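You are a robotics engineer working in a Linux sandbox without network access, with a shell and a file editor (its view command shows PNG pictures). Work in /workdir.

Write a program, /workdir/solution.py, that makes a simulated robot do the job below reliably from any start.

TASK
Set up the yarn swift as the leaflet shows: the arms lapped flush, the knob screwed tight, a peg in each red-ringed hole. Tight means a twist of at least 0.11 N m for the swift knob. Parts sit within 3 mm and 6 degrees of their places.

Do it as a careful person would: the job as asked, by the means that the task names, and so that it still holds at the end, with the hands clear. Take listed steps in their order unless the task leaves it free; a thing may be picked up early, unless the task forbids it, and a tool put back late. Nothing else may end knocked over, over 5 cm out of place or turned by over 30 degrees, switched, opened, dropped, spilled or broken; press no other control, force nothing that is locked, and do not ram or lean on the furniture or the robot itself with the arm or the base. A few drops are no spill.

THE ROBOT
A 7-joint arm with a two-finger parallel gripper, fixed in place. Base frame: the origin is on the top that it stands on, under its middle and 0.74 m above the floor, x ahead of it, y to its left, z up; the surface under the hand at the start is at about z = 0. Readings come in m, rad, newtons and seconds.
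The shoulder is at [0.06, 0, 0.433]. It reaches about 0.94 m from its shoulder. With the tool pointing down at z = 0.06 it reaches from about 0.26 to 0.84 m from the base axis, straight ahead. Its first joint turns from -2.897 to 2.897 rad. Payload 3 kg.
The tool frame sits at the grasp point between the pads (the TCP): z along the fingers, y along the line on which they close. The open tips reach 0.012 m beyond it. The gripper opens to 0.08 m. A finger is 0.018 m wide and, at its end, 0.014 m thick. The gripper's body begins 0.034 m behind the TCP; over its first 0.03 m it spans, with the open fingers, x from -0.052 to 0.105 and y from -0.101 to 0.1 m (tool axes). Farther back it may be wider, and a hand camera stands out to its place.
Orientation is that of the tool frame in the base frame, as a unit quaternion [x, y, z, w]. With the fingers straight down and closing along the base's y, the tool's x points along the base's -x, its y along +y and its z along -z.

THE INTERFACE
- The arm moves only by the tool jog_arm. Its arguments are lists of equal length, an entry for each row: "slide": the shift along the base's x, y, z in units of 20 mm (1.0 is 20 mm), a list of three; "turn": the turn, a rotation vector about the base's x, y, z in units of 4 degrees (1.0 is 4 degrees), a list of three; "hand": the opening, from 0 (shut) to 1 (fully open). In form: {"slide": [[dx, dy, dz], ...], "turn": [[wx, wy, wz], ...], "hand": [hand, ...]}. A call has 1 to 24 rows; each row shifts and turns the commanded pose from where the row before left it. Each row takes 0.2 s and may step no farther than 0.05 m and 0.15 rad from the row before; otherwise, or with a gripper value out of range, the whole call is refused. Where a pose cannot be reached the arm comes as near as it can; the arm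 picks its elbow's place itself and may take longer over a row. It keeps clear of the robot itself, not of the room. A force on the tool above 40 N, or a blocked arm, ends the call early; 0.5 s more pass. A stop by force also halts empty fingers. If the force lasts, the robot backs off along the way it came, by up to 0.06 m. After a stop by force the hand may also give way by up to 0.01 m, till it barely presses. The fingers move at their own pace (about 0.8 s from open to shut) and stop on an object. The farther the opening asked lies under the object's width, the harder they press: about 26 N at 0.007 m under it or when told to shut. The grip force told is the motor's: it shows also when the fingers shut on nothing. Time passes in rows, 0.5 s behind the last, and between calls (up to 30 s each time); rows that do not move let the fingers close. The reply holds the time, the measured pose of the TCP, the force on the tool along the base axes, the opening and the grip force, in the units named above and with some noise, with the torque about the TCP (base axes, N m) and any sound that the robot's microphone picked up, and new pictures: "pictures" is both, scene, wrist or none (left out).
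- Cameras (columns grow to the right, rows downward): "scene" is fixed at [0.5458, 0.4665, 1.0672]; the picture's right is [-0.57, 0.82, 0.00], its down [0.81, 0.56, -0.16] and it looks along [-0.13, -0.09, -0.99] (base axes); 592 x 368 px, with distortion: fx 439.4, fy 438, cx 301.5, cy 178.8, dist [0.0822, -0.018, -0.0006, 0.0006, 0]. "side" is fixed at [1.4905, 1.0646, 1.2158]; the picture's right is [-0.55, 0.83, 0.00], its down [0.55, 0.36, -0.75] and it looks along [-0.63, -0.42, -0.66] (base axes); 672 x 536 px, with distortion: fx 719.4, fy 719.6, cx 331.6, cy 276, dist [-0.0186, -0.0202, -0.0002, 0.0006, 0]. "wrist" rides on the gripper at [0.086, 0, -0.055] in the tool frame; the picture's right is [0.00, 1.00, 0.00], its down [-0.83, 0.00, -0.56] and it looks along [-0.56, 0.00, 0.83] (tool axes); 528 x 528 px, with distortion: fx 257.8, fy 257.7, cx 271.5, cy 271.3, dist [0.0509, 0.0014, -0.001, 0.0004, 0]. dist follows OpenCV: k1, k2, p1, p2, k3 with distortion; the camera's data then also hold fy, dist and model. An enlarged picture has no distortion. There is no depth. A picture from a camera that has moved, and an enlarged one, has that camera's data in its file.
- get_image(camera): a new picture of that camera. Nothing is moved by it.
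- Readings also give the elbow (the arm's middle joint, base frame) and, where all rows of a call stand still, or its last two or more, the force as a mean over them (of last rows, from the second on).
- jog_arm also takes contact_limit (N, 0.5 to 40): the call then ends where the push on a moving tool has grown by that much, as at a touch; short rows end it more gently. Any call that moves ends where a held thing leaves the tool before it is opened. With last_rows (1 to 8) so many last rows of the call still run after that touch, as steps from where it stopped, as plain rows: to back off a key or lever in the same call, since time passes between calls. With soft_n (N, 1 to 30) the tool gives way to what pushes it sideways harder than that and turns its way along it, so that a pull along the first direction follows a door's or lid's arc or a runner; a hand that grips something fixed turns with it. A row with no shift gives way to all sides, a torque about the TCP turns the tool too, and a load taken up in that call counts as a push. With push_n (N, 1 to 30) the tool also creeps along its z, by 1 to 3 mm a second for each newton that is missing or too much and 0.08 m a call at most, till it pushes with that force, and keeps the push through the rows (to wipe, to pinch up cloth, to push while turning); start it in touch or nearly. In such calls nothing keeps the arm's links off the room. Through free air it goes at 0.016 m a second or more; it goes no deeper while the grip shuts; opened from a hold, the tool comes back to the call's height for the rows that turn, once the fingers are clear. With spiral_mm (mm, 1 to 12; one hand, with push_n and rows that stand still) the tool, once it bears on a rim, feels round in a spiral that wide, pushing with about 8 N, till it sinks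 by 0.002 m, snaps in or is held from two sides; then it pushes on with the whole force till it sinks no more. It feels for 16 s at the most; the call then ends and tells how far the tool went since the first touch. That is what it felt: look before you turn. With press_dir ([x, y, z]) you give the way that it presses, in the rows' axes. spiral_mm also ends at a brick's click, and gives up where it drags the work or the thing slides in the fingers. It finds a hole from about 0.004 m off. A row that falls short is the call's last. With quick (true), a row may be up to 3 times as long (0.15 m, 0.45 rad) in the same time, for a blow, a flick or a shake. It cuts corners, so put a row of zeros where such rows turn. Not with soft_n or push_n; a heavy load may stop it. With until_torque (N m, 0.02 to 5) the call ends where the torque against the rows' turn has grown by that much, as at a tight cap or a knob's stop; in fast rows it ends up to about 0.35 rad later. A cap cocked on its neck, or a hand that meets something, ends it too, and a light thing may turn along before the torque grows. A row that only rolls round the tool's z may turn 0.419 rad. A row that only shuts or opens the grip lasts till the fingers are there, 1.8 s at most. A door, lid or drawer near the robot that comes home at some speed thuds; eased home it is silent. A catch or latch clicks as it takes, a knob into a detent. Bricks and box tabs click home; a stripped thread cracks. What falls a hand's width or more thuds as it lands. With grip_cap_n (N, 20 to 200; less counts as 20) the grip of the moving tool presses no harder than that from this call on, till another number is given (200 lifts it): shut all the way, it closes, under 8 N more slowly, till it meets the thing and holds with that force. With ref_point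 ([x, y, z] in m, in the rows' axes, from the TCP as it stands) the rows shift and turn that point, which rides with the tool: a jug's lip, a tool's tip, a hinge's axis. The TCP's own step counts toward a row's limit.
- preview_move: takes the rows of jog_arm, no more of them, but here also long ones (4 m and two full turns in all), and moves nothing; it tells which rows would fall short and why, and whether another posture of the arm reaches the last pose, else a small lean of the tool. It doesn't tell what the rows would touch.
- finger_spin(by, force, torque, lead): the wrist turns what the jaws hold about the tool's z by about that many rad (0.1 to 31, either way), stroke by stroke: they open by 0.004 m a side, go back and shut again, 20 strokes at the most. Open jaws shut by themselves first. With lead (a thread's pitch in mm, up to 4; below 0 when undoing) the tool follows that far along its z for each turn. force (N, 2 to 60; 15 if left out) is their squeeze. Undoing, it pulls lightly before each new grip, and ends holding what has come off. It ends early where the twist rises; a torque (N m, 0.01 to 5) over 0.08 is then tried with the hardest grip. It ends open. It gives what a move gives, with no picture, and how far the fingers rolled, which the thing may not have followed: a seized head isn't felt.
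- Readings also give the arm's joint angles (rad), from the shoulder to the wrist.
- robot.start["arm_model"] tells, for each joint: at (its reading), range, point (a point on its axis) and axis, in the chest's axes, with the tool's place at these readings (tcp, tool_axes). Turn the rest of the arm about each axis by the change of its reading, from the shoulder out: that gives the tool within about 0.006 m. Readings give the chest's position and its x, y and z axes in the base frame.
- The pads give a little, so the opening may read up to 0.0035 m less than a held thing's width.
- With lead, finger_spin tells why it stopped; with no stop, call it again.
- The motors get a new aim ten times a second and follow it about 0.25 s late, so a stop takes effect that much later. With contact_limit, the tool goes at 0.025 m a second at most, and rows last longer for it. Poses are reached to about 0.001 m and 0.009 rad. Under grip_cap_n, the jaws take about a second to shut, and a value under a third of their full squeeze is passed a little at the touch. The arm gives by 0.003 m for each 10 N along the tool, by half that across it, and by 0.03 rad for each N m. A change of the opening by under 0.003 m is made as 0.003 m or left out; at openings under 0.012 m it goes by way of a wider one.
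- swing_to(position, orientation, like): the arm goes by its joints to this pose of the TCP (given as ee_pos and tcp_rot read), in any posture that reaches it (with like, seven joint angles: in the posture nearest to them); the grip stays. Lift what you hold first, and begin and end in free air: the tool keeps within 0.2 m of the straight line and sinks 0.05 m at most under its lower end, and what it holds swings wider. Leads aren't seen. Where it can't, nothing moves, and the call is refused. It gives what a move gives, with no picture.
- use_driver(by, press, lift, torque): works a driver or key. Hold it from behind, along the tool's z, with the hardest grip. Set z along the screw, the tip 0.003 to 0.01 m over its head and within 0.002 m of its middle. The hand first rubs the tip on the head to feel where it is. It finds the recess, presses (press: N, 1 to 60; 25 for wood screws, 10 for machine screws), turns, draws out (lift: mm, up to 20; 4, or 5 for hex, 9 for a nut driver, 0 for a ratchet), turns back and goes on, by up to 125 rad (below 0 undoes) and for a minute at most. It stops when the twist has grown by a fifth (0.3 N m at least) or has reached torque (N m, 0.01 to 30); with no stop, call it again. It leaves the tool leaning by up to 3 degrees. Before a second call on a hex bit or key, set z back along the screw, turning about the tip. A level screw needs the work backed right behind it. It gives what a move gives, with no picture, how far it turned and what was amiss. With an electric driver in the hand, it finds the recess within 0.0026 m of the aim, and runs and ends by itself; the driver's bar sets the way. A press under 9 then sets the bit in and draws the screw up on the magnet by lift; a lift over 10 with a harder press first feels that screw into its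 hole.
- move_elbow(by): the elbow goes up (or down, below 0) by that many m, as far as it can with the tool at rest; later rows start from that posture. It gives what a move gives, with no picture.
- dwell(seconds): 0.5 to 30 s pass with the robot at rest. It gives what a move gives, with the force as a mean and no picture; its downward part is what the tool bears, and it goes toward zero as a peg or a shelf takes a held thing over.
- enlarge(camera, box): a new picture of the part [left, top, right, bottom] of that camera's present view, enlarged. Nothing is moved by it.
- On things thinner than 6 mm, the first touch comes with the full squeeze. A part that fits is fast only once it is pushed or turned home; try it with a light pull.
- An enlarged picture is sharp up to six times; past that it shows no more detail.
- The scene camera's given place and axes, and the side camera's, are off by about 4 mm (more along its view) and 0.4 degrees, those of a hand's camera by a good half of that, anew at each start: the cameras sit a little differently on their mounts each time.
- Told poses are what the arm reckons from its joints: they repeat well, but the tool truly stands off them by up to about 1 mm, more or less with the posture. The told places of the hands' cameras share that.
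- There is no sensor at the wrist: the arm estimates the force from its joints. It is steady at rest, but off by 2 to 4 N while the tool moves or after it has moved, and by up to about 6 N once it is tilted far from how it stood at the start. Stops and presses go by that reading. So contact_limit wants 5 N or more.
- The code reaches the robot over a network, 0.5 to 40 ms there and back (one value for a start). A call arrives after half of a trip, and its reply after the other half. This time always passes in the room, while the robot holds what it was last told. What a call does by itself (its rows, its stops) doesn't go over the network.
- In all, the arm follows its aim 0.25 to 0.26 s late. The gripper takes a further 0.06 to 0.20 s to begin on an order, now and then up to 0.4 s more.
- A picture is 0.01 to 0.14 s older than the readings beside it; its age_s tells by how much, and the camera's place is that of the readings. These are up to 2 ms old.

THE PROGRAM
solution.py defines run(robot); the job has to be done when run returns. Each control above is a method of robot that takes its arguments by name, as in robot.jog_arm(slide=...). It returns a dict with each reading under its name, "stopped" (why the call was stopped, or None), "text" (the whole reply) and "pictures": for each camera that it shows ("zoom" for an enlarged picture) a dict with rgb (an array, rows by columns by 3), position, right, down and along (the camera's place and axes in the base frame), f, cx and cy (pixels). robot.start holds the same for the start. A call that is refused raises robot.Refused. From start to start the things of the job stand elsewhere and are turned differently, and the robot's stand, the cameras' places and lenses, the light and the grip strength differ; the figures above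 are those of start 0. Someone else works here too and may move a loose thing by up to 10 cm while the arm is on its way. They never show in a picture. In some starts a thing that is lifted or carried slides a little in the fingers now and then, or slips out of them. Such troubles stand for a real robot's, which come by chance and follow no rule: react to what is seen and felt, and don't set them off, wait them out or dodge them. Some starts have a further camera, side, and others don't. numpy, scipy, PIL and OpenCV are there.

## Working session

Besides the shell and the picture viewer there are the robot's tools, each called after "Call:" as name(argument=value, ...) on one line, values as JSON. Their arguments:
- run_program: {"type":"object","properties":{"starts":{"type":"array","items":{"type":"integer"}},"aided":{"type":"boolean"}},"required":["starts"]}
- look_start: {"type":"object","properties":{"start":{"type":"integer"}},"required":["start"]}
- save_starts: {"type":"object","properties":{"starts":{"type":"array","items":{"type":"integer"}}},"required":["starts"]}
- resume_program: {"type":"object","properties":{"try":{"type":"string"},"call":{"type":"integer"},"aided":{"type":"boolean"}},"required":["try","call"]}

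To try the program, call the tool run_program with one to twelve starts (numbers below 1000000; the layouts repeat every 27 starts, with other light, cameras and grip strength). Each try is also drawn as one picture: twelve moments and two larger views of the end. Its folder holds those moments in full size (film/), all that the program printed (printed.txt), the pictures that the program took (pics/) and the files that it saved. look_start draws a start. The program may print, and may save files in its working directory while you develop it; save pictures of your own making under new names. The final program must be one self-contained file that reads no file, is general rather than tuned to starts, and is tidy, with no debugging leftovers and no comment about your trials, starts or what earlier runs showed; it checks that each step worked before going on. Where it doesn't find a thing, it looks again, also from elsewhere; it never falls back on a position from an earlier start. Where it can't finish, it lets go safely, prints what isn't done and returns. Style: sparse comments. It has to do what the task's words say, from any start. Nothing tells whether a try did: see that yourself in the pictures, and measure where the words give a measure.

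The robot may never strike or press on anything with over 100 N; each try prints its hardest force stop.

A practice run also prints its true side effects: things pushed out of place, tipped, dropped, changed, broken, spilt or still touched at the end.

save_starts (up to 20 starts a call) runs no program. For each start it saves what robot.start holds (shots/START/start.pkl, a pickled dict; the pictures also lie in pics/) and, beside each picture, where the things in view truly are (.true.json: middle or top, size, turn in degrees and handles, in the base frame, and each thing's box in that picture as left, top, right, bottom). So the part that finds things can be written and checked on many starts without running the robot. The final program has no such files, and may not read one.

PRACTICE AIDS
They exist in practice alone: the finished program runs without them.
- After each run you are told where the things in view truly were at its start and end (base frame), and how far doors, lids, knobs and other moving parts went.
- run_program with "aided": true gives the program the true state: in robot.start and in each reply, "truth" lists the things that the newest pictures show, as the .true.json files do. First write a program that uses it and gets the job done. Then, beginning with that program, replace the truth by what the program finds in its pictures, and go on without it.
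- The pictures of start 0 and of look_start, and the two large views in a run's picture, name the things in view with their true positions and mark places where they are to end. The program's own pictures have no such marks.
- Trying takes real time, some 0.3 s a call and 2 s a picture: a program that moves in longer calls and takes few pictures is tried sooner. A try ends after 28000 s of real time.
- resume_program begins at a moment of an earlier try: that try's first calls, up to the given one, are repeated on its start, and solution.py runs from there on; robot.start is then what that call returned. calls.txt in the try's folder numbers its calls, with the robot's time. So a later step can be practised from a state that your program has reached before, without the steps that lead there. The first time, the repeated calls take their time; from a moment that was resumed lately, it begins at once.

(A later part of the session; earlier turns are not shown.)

```bash
cd /workdir/dev; ls; wc -l src/*.py; cat src/a_head.py src/b_parts.py src/c_view.py
```

```text
build.py
c1.py
c2.py
c3.py
d1.py
d2.py
data.py
dbg.py
dims.py
e1.py
e2.py
e3.py
e4.py
e5.py
e6.py
e7.py
e8.py
harvest.py
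lib0.py
logsheet.py
m1.py
m2.py
m3.py
m4.py
m5.py
m6.py
m7.py
m8.py
meas.py
montage.py
p.py
q.py
rp.py
sheet.py
snap.py
src
src_v1
st.py
sub.py
t1.py
t2.py
t3.py
t4.py
t5.py
t6.py
truth.py
view
vis0.py
x1.py
x_flip.py
x_hand.py
   79 src/a_head.py
  131 src/b_parts.py
  228 src/c_view.py
  136 src/d_body.py
  139 src/e_hand.py
  169 src/f_bench.py
  326 src/g_scout.py
  420 src/h_job.py
 1628 total
"""Sets up the yarn swift: thrust ring, two lapped arms, knob and four pegs on the foot."""
from contextlib import suppress
from copy import copy
from itertools import product

import cv2
import numpy as np
from scipy.ndimage import maximum_filter1d
from scipy.spatial import Delaunay, cKDTree
from scipy.spatial.transform import Rotation

UP = np.array([0.0, 0.0, 1.0])
FLAT = np.array([1.0, 1.0, 0.0])
SHOULDER = np.array([0.06, 0.0, 0.433])


class Trouble(Exception):
    """A step that could not be done."""


class Mishap(Trouble):
    """A knock, a drop or a move that fell short; the step can be tried again."""


# ---------------------------------------------------------------- geometry

def turn(vector):
    return Rotation.from_rotvec(vector).as_matrix()


def heading(angle):
    return np.array([np.cos(angle), np.sin(angle), 0.0])


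def bearing(vector):
    return np.arctan2(vector[..., 1], vector[..., 0])


def wrap(angle, period=2 * np.pi):
    return (angle + period / 2) % period - period / 2


def length(vector):
    return np.linalg.norm(vector, axis=-1)


def ramp(x, zero, one):
    return np.clip((x - zero) / (one - zero), 0, 1)


class Frame:
    """A rigid placement; calling it carries points into the parent's axes."""

    def __init__(self, p=(0, 0, 0), R=np.eye(3)):
        self.p, self.R = np.array(p, float), np.array(R, float)

    def __call__(self, points):
        return np.asarray(points) @ self.R.T + self.p

    def __matmul__(self, other):
        return Frame(self(other.p), self.R @ other.R)

    def inverse(self):
        return Frame(-self.p @ self.R, self.R.T)


def upright(p, yaw=0.0):
    return Frame(p, turn(UP * yaw))


def lathe(*profile, at=0.0):
    angles = np.arange(48) * np.pi / 24
    return np.array([(at + r * np.cos(a), r * np.sin(a), z) for r, z in profile for a in angles])


def block(xs, ys, zs, pitch=np.inf):
    spans = [np.linspace(a, b, max(2, int(np.ceil(abs(b - a) / pitch)) + 1)) for a, b in (xs, ys, zs)]
    return np.array(list(product(*spans)))


# ---------------------------------------------------------------- the kit

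class Shape:
    """Convex pieces, each with its colour: solids make the outline, marks lie on top or under it."""

    def __init__(self, solids, marks=(), under=()):
        self.solids, self.marks, self.under = list(solids), list(marks), list(under)


class Pattern:
    """Spots that must (1), should (0.5) or must not (-1) show a colour, and the turns to try."""

    def __init__(self, terms, period=0.0, turns=1):
        self.terms, self.yaws = terms, np.arange(turns) * period / turns


def circle(radius, z, at=0.0, every=4):
    return lathe((radius, z), at=at)[::every]


def grid(xs, ys, zs):
    return np.array(list(product(xs, ys, zs)), float)


def arm_marks(notch_up, hub_only):
    marks = [(None, lathe((0.0056, 0.009 if notch_up else 0.018)))]
    if notch_up:
        marks += [(None, block((x, x), (-0.012, 0.012), (0.018, 0.018))) for x in (-NOTCH, NOTCH)]
    if not hub_only:
        marks += [('red', lathe((0.0119, 0.0186), at=x)) for x in (-PEG_RADIUS, PEG_RADIUS)]
        marks += [(None, lathe((0.0043, 0.018), at=x)) for x in (-0.17, -0.11, 0.11, 0.17)]
    return marks


def arm_shape(notch_up, hub_only=False):
    width, face = (-0.0149, 0.0149), 0.009 if notch_up else 0.018
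    solids = [('wood', block((-0.19, -NOTCH), width, (0, 0.018), 0.02)),
              ('wood', block((NOTCH, 0.19), width, (0, 0.018), 0.02)),
              ('wood', block((-NOTCH, NOTCH), width, (face - 0.009, face)))]
    return Shape([] if hub_only else solids, arm_marks(notch_up, hub_only),
                 [(colour, OVERTURNED(points)) for colour, points in arm_marks(not notch_up, hub_only)])


def board(xs, heights):
    """Points on the leaning leaflet, from the middle of its lower edge."""
    return np.array([(x, 0.585 * z, z) for x in xs for z in heights])


PEG_RADIUS, NOTCH, LEAFLET_TOP = 0.14, 0.0154, 0.265
RING_SEAT, ARM_SEAT, CROSS_TOP, KNOB_SEAT, THREAD_START, SPINDLE_TOP = 0.040, 0.049, 0.067, 0.068, 0.0753, 0.082
TENON, RACK_SEAT = 0.015, 0.009
RACK_SLOTS = (-0.0675, -0.0225, 0.0225, 0.0675)
THREAD_PITCH_MM, KNOB_TORQUE = 1.25, 0.2
OVERTURNED = Frame((0, 0, 0.018), turn([np.pi, 0, 0]))

FOOT = Shape([('wood', lathe((0.0702, 0.0084), (0.0699, 0.018), (0.0674, 0.0208))),
              ('wood', lathe((0.022, 0.03), (0.022, RING_SEAT)))])
RING = Shape([('brass', lathe((0.019, 0), (0.02, 0.001), (0.02, 0.008), (0.019, 0.009)))],
             [(None, lathe((0.0056, 0.009)))])
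KNOB = Shape([('red', lathe((0.011, 0.005), (0.017, 0.0078), (0.017, 0.0223), (0.016, 0.0252), (0.0148, 0.0263))),
              ('red', lathe((0.0112, 0), (0.0112, 0.008)))],
             under=[(None, lathe((0.0045, 0)))])
PEG = Shape([('bluish', lathe((0.008, TENON), (0.008, 0.076))),
             (None, lathe((0.0055, 0.0822), (0.009, 0.0873), (0.009, 0.0926), (0.0081, 0.094), (0.0031, 0.0974))),
             (None, lathe((0.0028, 0), (0.004, 0.001), (0.004, TENON)))])
SEATED_PEG = Shape(PEG.solids[:2])
LEAFLET = Shape([('paper', board((-0.21, 0.21), (0, LEAFLET_TOP)))])

FOOT_PATTERN = Pattern([('dark wood', 1, np.vstack([circle(r, 0.024, every=3) for r in (0.035, 0.05, 0.06)])),
                        ('dark wood', -1, circle(0.08, 0.014, every=2)),
                        ('table', 0.5, circle(0.088, 0.01, every=2))])
RING_PATTERN = Pattern([('brass', 1, circle(0.015, 0.009)), ('brass', -1, circle(0.027, 0.005))])
KNOB_PATTERN = Pattern([('red', 1, circle(0.011, 0.018)), ('red', 1, circle(0.002, 0.018, every=12)),
                        ('red', -1, circle(0.03, 0.014)), ('table', 0.5, circle(0.034, 0.014))])
STRAY_KNOB_PATTERN = Pattern([('red', 1, circle(0.009, 0.018)), ('red', -1, circle(0.03, 0.014))])
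STRAY_PEG_PATTERN = Pattern([('blue', 1, grid(np.linspace(-0.036, 0.036, 7), [0], [0.009])),
                             ('blue', -1, grid([-0.03, 0, 0.03], [-0.018, 0.018], [0.009])),
                             ('blue', -0.3, grid([-0.058, 0.058], [0], [0.009]))], np.pi, 48)
STRAY_ARM_PATTERN = Pattern([('wood', 1, grid(np.linspace(-0.182, 0.182, 12), [0], [0.018])),
                             ('dark wood', -1, grid([-0.09, -0.05, 0.05, 0.09], [0], [0.018])),
                             ('wood', -1, grid(np.linspace(-0.18, 0.18, 7), [-0.03, 0.03], [0.012])),
                             ('wood', -0.2, grid([-0.205, 0.205], [0], [0.012]))], np.pi, 120)
ARM_PATTERN = Pattern([('wood', 1, grid([-0.182, -0.09, -0.06, -0.03, 0.03, 0.06, 0.09, 0.182], [-0.008, 0.008], [0.018])),
                       ('dark wood', -1, grid([-0.09, -0.05, 0.05, 0.09], [0], [0.018])),
                       ('reddish', 1, np.vstack([circle(0.008, 0.018, x, 8) for x in (-PEG_RADIUS, PEG_RADIUS)])),
                       ('table', 1, grid(np.linspace(-0.18, 0.18, 7), [-0.028, 0.028], [0.009]))], np.pi, 120)
RACK_PATTERN = Pattern([('blue', 1, grid(RACK_SLOTS, [0], [0.035, 0.055, 0.075, 0.097])),
                        ('table', -1, grid(np.linspace(-0.09, 0.09, 7), [-0.01, 0.01], [0.024]))], np.pi, 60)
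LEAFLET_PATTERN = Pattern([('paper', 1, board(np.linspace(-0.195, 0.195, 9), [0.015, 0.07, 0.13, 0.19, 0.25])),
                           ('bare', -1, board(np.linspace(-0.195, 0.195, 9), [0.015, 0.07, 0.13, 0.19, 0.25])),
                           ('paper', -1, np.vstack([board([-0.23, 0.23], [0.015, 0.07, 0.13, 0.19, 0.25]),
                                                    board(np.linspace(-0.195, 0.195, 5), [0.285])])),
                           ('bare', 1, grid(np.linspace(-0.195, 0.195, 9), [-0.018], [0]))], 2 * np.pi, 120)


class Kind:
    """A part's looks and bulk, and the pitches at which it can lie on the table.

    It is gripped across `width`, at the height `middle`; an arm `offset` from its hub.
    """

    def __init__(self, shape, patterns, bulk, width=0.0, middle=0.0, pitches=(0,), offset=0.0):
        self.shape, self.patterns, self.bulk, self.pitches = shape, patterns, bulk, np.array(pitches)
        self.width, self.middle, self.offset, self.opening = width, UP * middle, offset, width + 0.019
        self.box = np.array([bulk.min(0), bulk.max(0)])
        self.centre, self.radius = self.box.mean(0), np.ptp(self.box, axis=0).max() / 2

    def lay(self, point, axes):
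        """The frame in which the part, turned so, rests on a point with its centre above it."""
        lowest = ((self.bulk - self.centre) @ axes[2]).min()
        return Frame(point - axes @ self.centre - UP * lowest, axes)


ARM_BULK = block((-0.19, 0.19), (-0.015, 0.015), (0, 0.018), 0.018)
PEG_BULK = lathe((0.004, 0), *[(0.0088, z) for z in (0.015, 0.035, 0.055, 0.075, 0.093)], (0.003, 0.097))[::6]
LEAFLET_BULK = np.vstack([board(np.linspace(-0.21, 0.21, 18), np.linspace(0, LEAFLET_TOP, 12)),
                          block((-0.21, 0.21), (0.193, 0.193), (0, 0.2), 0.05)])
ARMS, PEGS = ('lower arm', 'upper arm'), ('peg 1', 'peg 2', 'peg 3', 'peg 4')
HUBS = {name: arm_shape(name == ARMS[0], hub_only=True) for name in ARMS}
KINDS = {
    'foot': Kind(FOOT, [FOOT_PATTERN], lathe((0.07, 0.02), (0.046, 0.021), (0.022, RING_SEAT), (0.005, 0.06),
                                             (0.005, SPINDLE_TOP))[::2]),
    'rack': Kind(None, [RACK_PATTERN], block((-0.1, 0.1), (-0.018, 0.018), (0.01, 0.024), 0.015)),
    'ring': Kind(RING, [RING_PATTERN], lathe((0.02, 0), (0.02, 0.009))[::4], 0.04, 0.0045),
    'knob': Kind(KNOB, [KNOB_PATTERN, STRAY_KNOB_PATTERN], lathe((0.011, 0), (0.017, 0.008), (0.017, 0.0265))[::4],
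                 0.034, 0.015, (0, np.pi / 2, -np.pi / 2, np.pi)),
    **{name: Kind(arm_shape(name == ARMS[0]), [ARM_PATTERN, STRAY_ARM_PATTERN], ARM_BULK, 0.03, 0.009, (0, np.pi), 0.033)
       for name in ARMS},
    **dict.fromkeys(PEGS, Kind(PEG, [STRAY_PEG_PATTERN], PEG_BULK, 0.016, 0.064, (np.pi / 2, -np.pi / 2))),
}

# ---------------------------------------------------------------- pictures

def chroma(rgb):
    log = np.log(cv2.GaussianBlur(rgb.astype(np.float32), (0, 0), 0.8) + 6)
    return np.dstack([log[..., 0] - log[..., 1], log[..., 1] - log[..., 2], log.mean(2)])


def table_tone(tones):
    """The commonest cool, bright colour among these samples."""
    tones = tones[tones[:, 2] > 3.9]
    bins = np.arange(-0.6, 0.6, 0.02)
    count = cv2.GaussianBlur(np.histogram2d(tones[:, 0], tones[:, 1], bins)[0], (0, 0), 1.5)
    middles = bins[:-1] + 0.01
    peak = np.unravel_index(np.argmax(count * np.exp(-8 * np.add.outer(middles, middles))), count.shape)
    return np.median(tones[length(tones[:, :2] - middles[list(peak)]) < 0.06], axis=0)


def sample(image, pixels):
    pixels = np.clip(pixels, -9, 9999).astype(np.float32)
    return cv2.remap(image, pixels[..., 0], pixels[..., 1], cv2.INTER_LINEAR)


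class View:
    """An undistorted picture with its camera; `seen` is zero where something hides the view."""

    def __init__(self, picture, camera, tone):
        self.camera, self.tone = camera, tone
        self.f = np.array([picture['f'], picture.get('fy', picture['f'])])
        self.c = np.array([picture['cx'], picture['cy']])
        self.rgb = picture['rgb'].astype(np.float32)
        self.seen = np.ones(self.rgb.shape[:2], np.float32)
        if picture.get('dist') is not None:
            lens = np.array([[self.f[0], 0, self.c[0]], [0, self.f[1], self.c[1]], [0, 0, 1]])
            self.rgb, self.seen = (cv2.undistort(image, lens, np.array(picture['dist']))
                                   for image in (self.rgb, self.seen))
        self.whole = cv2.erode(np.float32(self.seen > 0.99), np.ones((5, 5)), borderValue=0)
        self.seen = self.whole.copy()
        self.colours = {}

    def project(self, points, shift=Frame()):
        local = (self.camera @ shift).inverse()(points)
        return local[..., :2] / np.maximum(local[..., 2:], 1e-3) * self.f + self.c

    def depth(self, points):
        return (points - self.camera.p) @ self.camera.R[:, 2]

    def zoom(self, points):
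        """Pixels to the metre at these points."""
        return self.f[0] / max(np.median(self.depth(points)), 0.05)

    def hull(self, points):
        """The corners of the outline of a convex body, in order."""
        points = points[self.depth(points) > 0.012]
        if len(points) < 3:
            return points[:0]
        return points[cv2.convexHull(np.float32(self.project(points)), returnPoints=False)[:, 0]]

    def cover(self, points):
        mask = np.zeros(self.seen.shape, np.float32)
        corners = self.hull(points)
        if len(corners):
            cv2.fillConvexPoly(mask, np.int32(np.round(self.project(corners))), 1.0)
        return mask

    def hide(self, points, rim=4):
        self.seen = self.seen * (1 - cv2.dilate(self.cover(points), np.ones((2 * rim + 1,) * 2)))

    def colour(self, name):
        """How far each pixel belongs to a material, from 0 to 1."""
        if not self.colours:
            red, yellow, bright = cv2.split(np.float32(chroma(self.rgb) - self.tone))
            strength, hue = np.hypot(red, yellow), np.degrees(np.arctan2(yellow, red))
            warm = ramp(strength, 0.12, 0.24) * ramp(hue, 18, 30) * ramp(hue, 95, 80)
            brass = ramp(yellow, 0.25, 0.4) * ramp(hue, 55, 62) * ramp(hue, 110, 100)
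            self.colours = {
                'table': ramp(strength, 0.16, 0.08) * ramp(bright, -1.3, -1.0),
                'bare': ramp(red, 0.06, 0.03) * ramp(strength, 0.16, 0.1) * ramp(bright, -0.8, -0.5),
                'paper': ramp(red, 0.03, 0.06) * ramp(strength, 0.26, 0.18) * ramp(bright, -0.55, -0.3),
                'wood': warm,
                'dark wood': warm * ramp(red, 0.26, 0.34) * ramp(hue, 58, 52),
                'brass': brass,
                'red': ramp(red - abs(yellow) * 1.5, 0.05, 0.25),
                'reddish': ramp(red - yellow, 0.04, 0.16) * ramp(strength, 0.15, 0.3),
                'blue': ramp(-red - yellow, 0.12, 0.28),
                'bluish': ramp(-red - yellow - 0.15 * np.clip(bright, -1, 0), 0.04, 0.24),
            }
        return self.colours[name]

    def outline(self, shape, frame):
        """Visible points on the outline of a shape: (colour, points in its axes, outward normals)."""
        bodies = [frame(points) for _, points in shape.solids]
        covers = [self.cover(body) for body in bodies] if len(bodies) > 1 else []
        marks = shape.marks if frame.R[:, 2] @ (self.camera.p - frame.p) > 0 else shape.under
        for k, (colour, points) in enumerate(shape.solids + marks):
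            corners = self.hull(frame(points))
            if len(corners) < 2:
                continue
            corners = np.vstack([corners, corners[:1]])
            sides = np.diff(self.project(corners), axis=0)
            run = np.r_[0, np.cumsum(length(sides))]
            spots = np.arange(0.5, run[-1], max(np.clip(run[-1] / 60, 2, 6), run[-1] / 3000))
            side = np.searchsorted(run, spots) - 1
            near = 1 / self.depth(corners)
            share = (spots - run[side]) / (run[side + 1] - run[side])
            share = share * near[side + 1] / (share * near[side + 1] + (1 - share) * near[side])
            points = corners[side] + share[:, None] * (corners[side + 1] - corners[side])
            normals = sides[side, ::-1] * [1, -1] / length(sides[side])[:, None]
            pixels = self.project(points)[None]
            keep = sample(self.seen, pixels)[0] > 0.99
            if k < len(covers):
                others = np.max(covers[:k] + covers[k + 1:], axis=0)
                keep &= sample(others, pixels + 2.5 * normals)[0] < 0.5
            if keep.any():
                yield colour, frame.inverse()(points[keep]), normals[keep]

    def edges(self, points, normals, colour, reach, shift=Frame()):
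        """Along each normal, the edge where the colour ends (any edge, without a colour)."""
        pixels, zoom = self.project(points, shift), self.zoom(points)
        reach, deep = np.clip(reach * zoom, 2, 90), int(max(4, 0.0024 * zoom))
        count = int(2 * reach) + 1
        steps = np.arange(-count - deep - 4, count + deep + 5) / 2
        line = pixels[:, None] + steps[:, None] * normals[:, None]
        across = 1.2 * normals[:, None, ::-1] * [1, -1]
        profile = sum(sample(self.rgb, line + k * across) for k in (-1, 0, 1)) / 3
        jump = length(np.roll(profile, 2, 1) - np.roll(profile, -2, 1))[:, 2:-2]
        steps, line = steps[2:-2], line[:, 2:-2]
        before, after = np.roll(jump, 1, 1), np.roll(jump, -1, 1)
        floor = np.maximum(3 + 2 * np.percentile(jump, 25), 0.25 * maximum_filter1d(jump, 2 * deep + 1))
        score = (jump >= before) * (jump > after) * (jump > floor) * jump / (jump + 20)
        score *= (sample(self.seen, line) > 0.99) * (abs(steps) <= count / 2) * np.exp(-0.5 * (steps / reach) ** 2)
        if colour:
            share = cv2.blur(sample(self.colour(colour), line), (5, 1))
            inside = np.roll(maximum_filter1d(share, deep - 1), deep // 2 + 3, 1)
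            outside = np.roll(share, -6, 1)
            score *= (inside > 0.3) * (inside - 0.85 * np.minimum(inside, outside))
        best = np.arange(len(pixels)), np.argmax(score, axis=1)
        bend = np.minimum(before[best] - 2 * jump[best] + after[best], -1e-6)
        offset = steps[best[1]] + 0.25 * np.clip((before[best] - after[best]) / bend, -2, 2)
        return pixels + offset[:, None] * normals, score[best] > 0

    def match(self, shape, frame, within=0.0004):
        """The share of a shape's outline that lies on edges, as a mean over its visible pieces."""
        shares = []
        for colour, points, normals in self.outline(shape, frame):
            points = frame(points)
            found, good = self.edges(points, normals, colour, 2.5 * within)
            if len(points) >= 8:
                shares.append(np.mean(good & (length(found - self.project(points)) < max(1, within * self.zoom(points)))))
        return np.mean(shares) if shares else 0.0


def fit(views, shape, guess, slack, reach, axes=np.eye(3), camera_slack=np.zeros(6)):
    """Lay a shape's outline on the edges in the views.

    slack is how far it may shift and turn along the axes. Returns its frame, the share of the
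    outline that lies on edges, and the shift of the camera that explains the views best.
    """
    scale = np.r_[slack, camera_slack]
    free = np.flatnonzero(scale)

    def placed(state):
        d = state * scale
        return (Frame(guess.p + axes @ d[:3], turn(axes @ d[3:6]) @ guess.R),
                Frame(d[6:9], turn(d[9:])))

    def misses(state):
        frame, shift = placed(state)
        return np.concatenate([((view.project(frame(points), shift) - found) * normals).sum(1) / blur
                               for view, points, normals, found, blur in marks])

    state = np.zeros(12)
    for span in np.geomspace(reach, 0.0005, 7):
        frame, shift = placed(state)
        marks, shown = [], 0
        for view in views:
            for colour, points, normals in view.outline(shape, frame):
                found, good = view.edges(frame(points), normals, colour, span, shift)
                blur = np.hypot(0.35, 1e-4 * view.zoom(frame(points)))
                marks.append((view, points[good], normals[good], found[good], blur))
                shown += len(points)
        if sum(len(mark[1]) for mark in marks) < 12:
            return guess, 0.0, Frame()
        for _ in range(3):
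            miss = misses(state)
            slope = np.column_stack([(misses(state + step) - miss) / 1e-3 for step in np.eye(12)[free] * 1e-3])
            weight = min(1, 40 * len(views) / len(miss)) / (1 + (miss / max(1.5, 1.5 * np.median(abs(miss)))) ** 2) ** 2
            state[free] -= np.linalg.solve(slope.T * weight @ slope + np.eye(len(free)),
                                           slope.T @ (weight * miss) + state[free])
    frame, shift = placed(state)
    return frame, np.sum(abs(misses(state)) < 2.5) / shown, shift


def ground_plan(view, image, middle, count, cell, z=0.0):
    """The image as seen from straight above, on the level z."""
    axis = np.arange(-count, count + 1) * cell
    points = np.stack(np.meshgrid(axis + middle[0], axis + middle[1], [z], indexing='ij'), -1)[:, :, 0]
    return sample(image * view.seen, view.project(points))


def search(view, pattern, middle, half, cell=0.004):
    """The best places for a pattern within a square, as (score, frame), the best first."""
    rim = int(max(length(points[:, :2]).max() for _, _, points in pattern.terms) / cell) + 2
    count = int(half / cell)
    size, layers = 2 * count + 1, {}
    best, best_yaw = np.full((size, size), -9.0), np.zeros((size, size))
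    for yaw in pattern.yaws:
        terms = []
        for colour, weight, points in pattern.terms:
            total = np.zeros((size, size), np.float32)
            for x, y, z in upright((0, 0, 0), yaw)(points):
                key = colour, round(z, 4)
                if key not in layers:
                    layers[key] = ground_plan(view, 2 * view.colour(colour) - 1, middle, count + rim, cell, z)
                i, j = rim + round(x / cell), rim + round(y / cell)
                total += layers[key][i:i + size, j:j + size]
            terms.append(total * (weight / len(points)) + 1 - abs(weight))
        score = 0.7 * np.min(terms, axis=0) + 0.3 * np.mean(terms, axis=0)
        best_yaw[score > best] = yaw
        best = np.maximum(best, score)
    ranking = best + 0.1 * cv2.blur(best, (3, 3))
    places = []
    for _ in range(4):
        i, j = np.unravel_index(np.argmax(ranking), ranking.shape)
        places.append((best[i, j], upright(middle * FLAT + np.array([i - count, j - count, 0]) * cell, best_yaw[i, j])))
        cv2.circle(ranking, (int(j), int(i)), int(max(0.04 / cell, rim / 4)), -9.0, -1)
    return places
```

```bash
cd /workdir/dev; cat src/d_body.py src/e_hand.py
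```

```text
# ---------------------------------------------------------------- the robot's body
# A pose is [x, y, z, yaw, tilt]: the hand camera looks along yaw; a positive tilt raises it.

def spin(axes, angles):
    return turn(axes * np.asarray(angles)[..., None])


def tool_axes(poses):
    poses = np.asarray(poses)
    return spin(UP, poses[..., 3]) @ np.diag([-1.0, 1.0, -1.0]) @ spin(np.array([0.0, 1.0, 0.0]), poses[..., 4])


def tool_frame(pose):
    return Frame(pose[:3], tool_axes(pose))


def azimuth(poses):
    return bearing(poses[..., :3] - SHOULDER)


def poses_of(points, yaws, tilts):
    """Poses with each yaw counted the way that the wrist can turn."""
    poses = np.zeros(np.shape(yaws) + (5,))
    poses[..., :3], poses[..., 4] = points, tilts
    poses[..., 3] = azimuth(poses) + np.pi / 4 + wrap(yaws - azimuth(poses) - np.pi / 4)
    return poses


def raised(poses, height):
    return poses + np.r_[UP * height, 0, 0]


def within_reach(poses):
    """The poses, moved in or out so far that the elbow is neither folded nor stretched."""
    poses = np.array(poses)
    along, outward = tool_axes(poses)[..., 2], spin(UP, azimuth(poses))[..., 0]
    flange = poses[..., :3] - 0.207 * along - SHOULDER
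    aside = flange - along * (flange * along).sum(-1, keepdims=True)
    wrist = flange - 0.088 * aside / length(aside)[..., None]
    radius = length(wrist * FLAT)
    least, most = (np.sqrt(np.maximum(span ** 2 - wrist[..., 2] ** 2, 0.14 ** 2)) for span in (0.245, 0.712))
    poses[..., :3] += outward * (np.clip(radius, least, most) - radius)[..., None]
    return poses


def shaft(poses, straight=0.03):
    """The way up from each pose: straight at first, then as the arm's reach allows."""
    heights = np.arange(7) * 0.015
    way = [raised(poses, height) for height in heights]
    return np.array([pose + share * (within_reach(pose) - pose)
                     for pose, share in zip(way, ramp(heights, straight, heights[-1]))])


def glide(start, goal, bulge=None):
    """Poses along a straight way or, with a bulge, along an arc round the base."""
    swing = azimuth(goal) - azimuth(start)
    count = 2 + int(max(length(goal[:3] - start[:3]) / 0.02, abs(goal[3] - start[3]) / 0.12, abs(swing) / 0.05))
    share = np.linspace(0, 1, count)
    poses = np.linspace(start, goal, count)
    if bulge is not None:
        radii = np.linspace(*(length((pose[:3] - SHOULDER) * FLAT) for pose in (start, goal)), count)
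        radii += bulge * np.sin(np.pi * share)
        poses[:, :2] = (SHOULDER + radii[:, None] * spin(UP, azimuth(start) + share * swing)[..., 0])[:, :2]
    poses[:, 3] += azimuth(poses) - azimuth(start) - share * swing
    poses[1:-1] = within_reach(poses)[1:-1]
    return poses


def finger_boxes(opening):
    """Corner pairs of the fingers' boxes, in the tool's axes."""
    gap = opening / 2
    return [np.sort(np.array(box) * [1, side, 1], axis=0) for side in (1, -1)
            for box in (((-0.009, gap, -0.008), (0.009, gap + 0.014, 0.012)),
                        ((-0.011, gap + 0.005, -0.02), (0.011, gap + 0.021, -0.008)),
                        ((-0.011, gap + 0.008, -0.034), (0.011, gap + 0.027, -0.02)))]


HAND_BOXES = [np.array(box) for box in (((-0.024, -0.102, -0.06), (0.024, 0.102, -0.034)),
                                        ((-0.032, -0.104, -0.126), (0.032, 0.104, -0.06)),
                                        ((-0.053, -0.017, -0.09), (0.0, 0.017, -0.048)),
                                        ((0.0, -0.015, -0.1), (0.114, 0.015, -0.051)),
                                        ((-0.045, -0.09, -0.165), (0.045, 0.09, -0.1)))]
PALM = block((-0.02, 0.016), (-0.1, 0.1), (-0.045, -0.034))
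STAND = np.vstack([block((-0.19, 0.15), (-0.13, 0.21), (0.07, 0.1), 0.03),
                   block((-0.16, -0.1), (0.13, 0.19), (0.1, 0.7), 0.06)])
BASE = lathe((0.09, 0.13), (0.085, 0.16), (0.075, 0.19), (0.065, 0.22), at=SHOULDER[0])[::3]
BALL = Rotation.random(80, 0).apply(UP)


class Chain:
    """The arm's kinematics, for many postures at once."""

    def __init__(self, start):
        model, chest = start['arm_model'], Frame(start['chest position'], np.transpose(start['chest axes']))
        self.at, self.range = np.array(model['at']), np.array(model['range'])
        self.points, self.axes = chest(model['point']), np.array(model['axis']) @ chest.R.T
        self.axes /= length(self.axes)[:, None]
        self.tool = chest @ Frame(model['tcp'], np.transpose(model['tool_axes']))

    def forward(self, q):
        R, p = np.tile(np.eye(3), (len(q), 1, 1)), np.zeros((len(q), 3))
        points, axes = [], []
        for k in range(7):
            points.append(R @ self.points[k] + p)
            axes.append(R @ self.axes[k])
            R = R @ spin(self.axes[k], q[:, k] - self.at[k])
            p = points[-1] - R @ self.points[k]
        return np.stack(points, 1), np.stack(axes, 1), R @ self.tool.p + p, R @ self.tool.R

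    def solve(self, poses):
        """Elbow-up joint angles for the poses, and how far they stay from the joints' ends."""
        around = azimuth(poses)
        q = np.tile([0.0, 0.5, 0.0, 1.9, 0.0, 0.7, 0.0], (len(poses), 1))
        q[:, 0], q[:, 6] = around, around - poses[:, 3]
        wanted, used = tool_axes(poses), [0, 1, 3, 4, 5, 6]
        for _ in range(9):
            points, axes, p, R = self.forward(q)
            error = np.hstack([poses[:, :3] - p, 0.3 * Rotation.from_matrix(wanted @ R.transpose(0, 2, 1)).as_rotvec()])
            slope = np.concatenate([np.cross(axes, p[:, None] - points), 0.3 * axes], 2)[:, used]
            step = np.linalg.solve(slope @ slope.transpose(0, 2, 1) + 1e-4 * np.eye(6), slope @ error[..., None])[..., 0]
            q[:, used] += step / np.maximum(1, abs(step).max(1, keepdims=True) / 0.6)
        spare = np.minimum(q - self.range[:, 0], self.range[:, 1] - q).min(1)
        return q, np.where(length(error) < 0.001, np.minimum(spare, q[:, 3] - 0.55), -1)

    def limbs(self, q):
        """The links as (from, to, radius), from the wrist to the base."""
        points, axes, p, R = self.forward(q)
        shoulder, elbow, wrist = points[:, 1], points[:, 3], points[:, 4]
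        forearm = wrist - 0.384 * axes[:, 4]
        bulge = wrist + 0.075 * axes[:, 5]
        return [(p - 0.17 * R[..., 2], p - 0.25 * R[..., 2], 0.055), (p - 0.207 * R[..., 2], wrist, 0.06),
                (bulge, (forearm + wrist) / 2, 0.06), (forearm, wrist, 0.06),
                (elbow - 0.05 * axes[:, 3], elbow + 0.05 * axes[:, 3], 0.075),
                (shoulder, points[:, 2], 0.08), (shoulder - 0.3 * UP, shoulder, 0.125)]



def camera_of(picture):
    axes = np.transpose([picture['right'], picture['down'], picture['along']])
    return Frame(picture['position'], Rotation.from_matrix(axes).as_matrix())


class Hand:
    """Moves the arm and the gripper, and takes the pictures."""

    def __init__(self, robot):
        self.robot, self.state, self.chain = robot, robot.start, Chain(robot.start)
        self.asked, self.width, self.resting = min(self.opening, 0.08), 0.0, True
        self.lens = robot.start['pictures']['wrist']
        self.tool = Frame(robot.start['ee_pos'], self.chain.tool.R)
        self.mount = self.tool.inverse() @ camera_of(self.lens)
        self.wrist_shift, self.scene_shift, self.tone = Frame(), np.zeros(3), None

    @property
    def opening(self):
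        return self.state['opening']

    @property
    def pose(self):
        axes = Rotation.from_quat(self.state['tcp_rot']).as_matrix()
        point = np.array(self.state['ee_pos'])
        rough = azimuth(point) - self.state['joint angles'][6]
        return np.r_[point, rough + wrap(bearing(axes[:, 1]) - np.pi / 2 - rough), np.arcsin(axes[2, 0])]

    def note(self, reply, touch=False):
        """Take in the readings after a move. Returns whether a touch ended it."""
        self.state, self.resting = reply, False
        if self.width and self.opening < self.width - 0.004:
            self.width = 0.0
            raise Mishap('a part slipped out of the fingers')
        if reply['stopped'] and not touch:
            raise Mishap(f'the arm was stopped: {reply["stopped"]}')
        return bool(reply['stopped'])

    def jog(self, poses, **options):
        """One row to each pose. Returns whether a touch ended the call."""
        points = np.vstack([self.state['ee_pos'], poses[:, :3]])
        axes = Rotation.concatenate([Rotation.from_quat(self.state['tcp_rot']), Rotation.from_matrix(tool_axes(poses))])
        reply = self.robot.jog_arm(slide=(np.diff(points, axis=0) / 0.02).tolist(),
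                                   turn=((axes[1:] * axes[:-1].inv()).as_rotvec(degrees=True) / 4).tolist(),
                                   hand=[self.asked / 0.08] * len(poses), **options)
        return self.note(reply, 'contact_limit' in options)

    def swing(self, leg):
        """Cross free air by the joints, in short stretches; this keeps the elbow up."""
        stops = leg[np.linspace(0, len(leg) - 1, 2 + len(leg) // 7).round().astype(int)[1:]]
        for pose, joints in zip(stops, self.chain.solve(stops)[0]):
            try:
                self.note(self.robot.swing_to(position=pose[:3].tolist(), like=joints.tolist(),
                                              orientation=Rotation.from_matrix(tool_axes(pose)).as_quat().tolist()))
            except self.robot.Refused:
                self.follow([pose])

    def follow(self, *legs, step=0.03, **options):
        """Go along the legs, each a list of poses. Returns whether a touch ended the move."""
        rows = [self.pose]
        for leg in legs:
            leg = np.vstack([rows[-1], leg])
            moves = np.diff(leg, axis=0)
            clock = np.r_[0, np.cumsum(np.maximum(length(moves[:, :3]) / step, length(moves[:, 3:]) / 0.12))]
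            ticks = np.linspace(0, clock[-1], int(clock[-1]) + 2)[1:]
            rows += [*np.column_stack([np.interp(ticks, clock, column) for column in leg.T]), leg[-1]]
        rows = np.array(rows[1:] + rows[-1:])
        for first in range(0, len(rows), 24):
            if first and length(self.pose[:3] - rows[first - 1, :3]) > 0.015:
                raise Mishap('the arm could not follow its way')
            if self.jog(rows[first:first + 24], **options):
                return True
        return False

    def move(self, goal, step=0.03, within=0.002):
        for _ in range(3):
            self.follow([goal], step=step)
            if length((self.pose - goal) * [1, 1, 1, 0.1, 0.1]) < within:
                return
        if length(self.pose[:3] - goal[:3]) > 0.003:
            raise Mishap('a pose is out of reach')

    def feel(self, way, force):
        """Creep along the way. Returns whether something stopped the hand before its end."""
        return self.follow(way, step=0.004, contact_limit=force)

    def rise(self):
        self.follow(shaft(self.pose)[1:], step=0.015)

    def grip(self, opening):
        self.asked, self.width = opening, 0.0
        for _ in range(2):
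            self.jog(np.tile(self.pose, (3, 1)))

    def rest(self):
        if not self.resting:
            self.note(self.robot.dwell(seconds=0.5))
            self.resting = True

    def wrist_view(self, picture):
        self.tool = Frame(self.state['ee_pos'], camera_of(picture).R @ self.mount.R.T)
        if self.tone is None:
            self.tone = table_tone(chroma(picture['rgb']).reshape(-1, 3))
        view = View(picture, self.tool @ self.mount @ self.wrist_shift, self.tone)
        for body in [PALM] + [block(*box.T) for box in finger_boxes(self.opening)]:
            view.hide(self.tool(body))
        return view

    def look(self):
        self.rest()
        return self.wrist_view(self.robot.get_image(camera='wrist')['pictures']['wrist'])

    def zoom(self, point, radius):
        """An enlarged wrist picture of what lies within the radius of a point."""
        self.rest()
        local = (tool_frame(self.pose) @ self.mount @ self.wrist_shift).inverse()(point)
        size, depth = len(self.lens['rgb']), max(local[2], 0.02)
        half = int(np.clip(self.lens['f'] * radius / depth, 44, size / 2 - 1))
        middle = local[:2] / depth * self.lens['f'] + [self.lens['cx'], self.lens['cy']]
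        x, y = np.clip(middle, half, size - half - 1).astype(int).tolist()
        reply = self.robot.enlarge(camera='wrist', box=[x - half, y - half, x + half, y + half])
        return self.wrist_view(reply['pictures']['zoom'])

    def hide_robot(self, view, joints):
        joints = np.array([joints])
        for start, end, radius in self.chain.limbs(joints):
            view.hide(np.vstack([start + BALL * (radius + 0.015), end + BALL * (radius + 0.015)]))
        tool = Frame(*(part[0] for part in self.chain.forward(joints)[2:]))
        for box in HAND_BOXES + finger_boxes(0.08):
            view.hide(tool(block(*box.T)))
        view.hide(STAND[STAND[:, 2] <= 0.1])

    def overview(self):
        picture = self.robot.get_image(camera='scene')['pictures']['scene']
        view = View(picture, Frame(self.scene_shift) @ camera_of(picture),
                    table_tone(chroma(picture['rgb']).reshape(-1, 3)))
        self.hide_robot(view, self.state['joint angles'])
        return view
```

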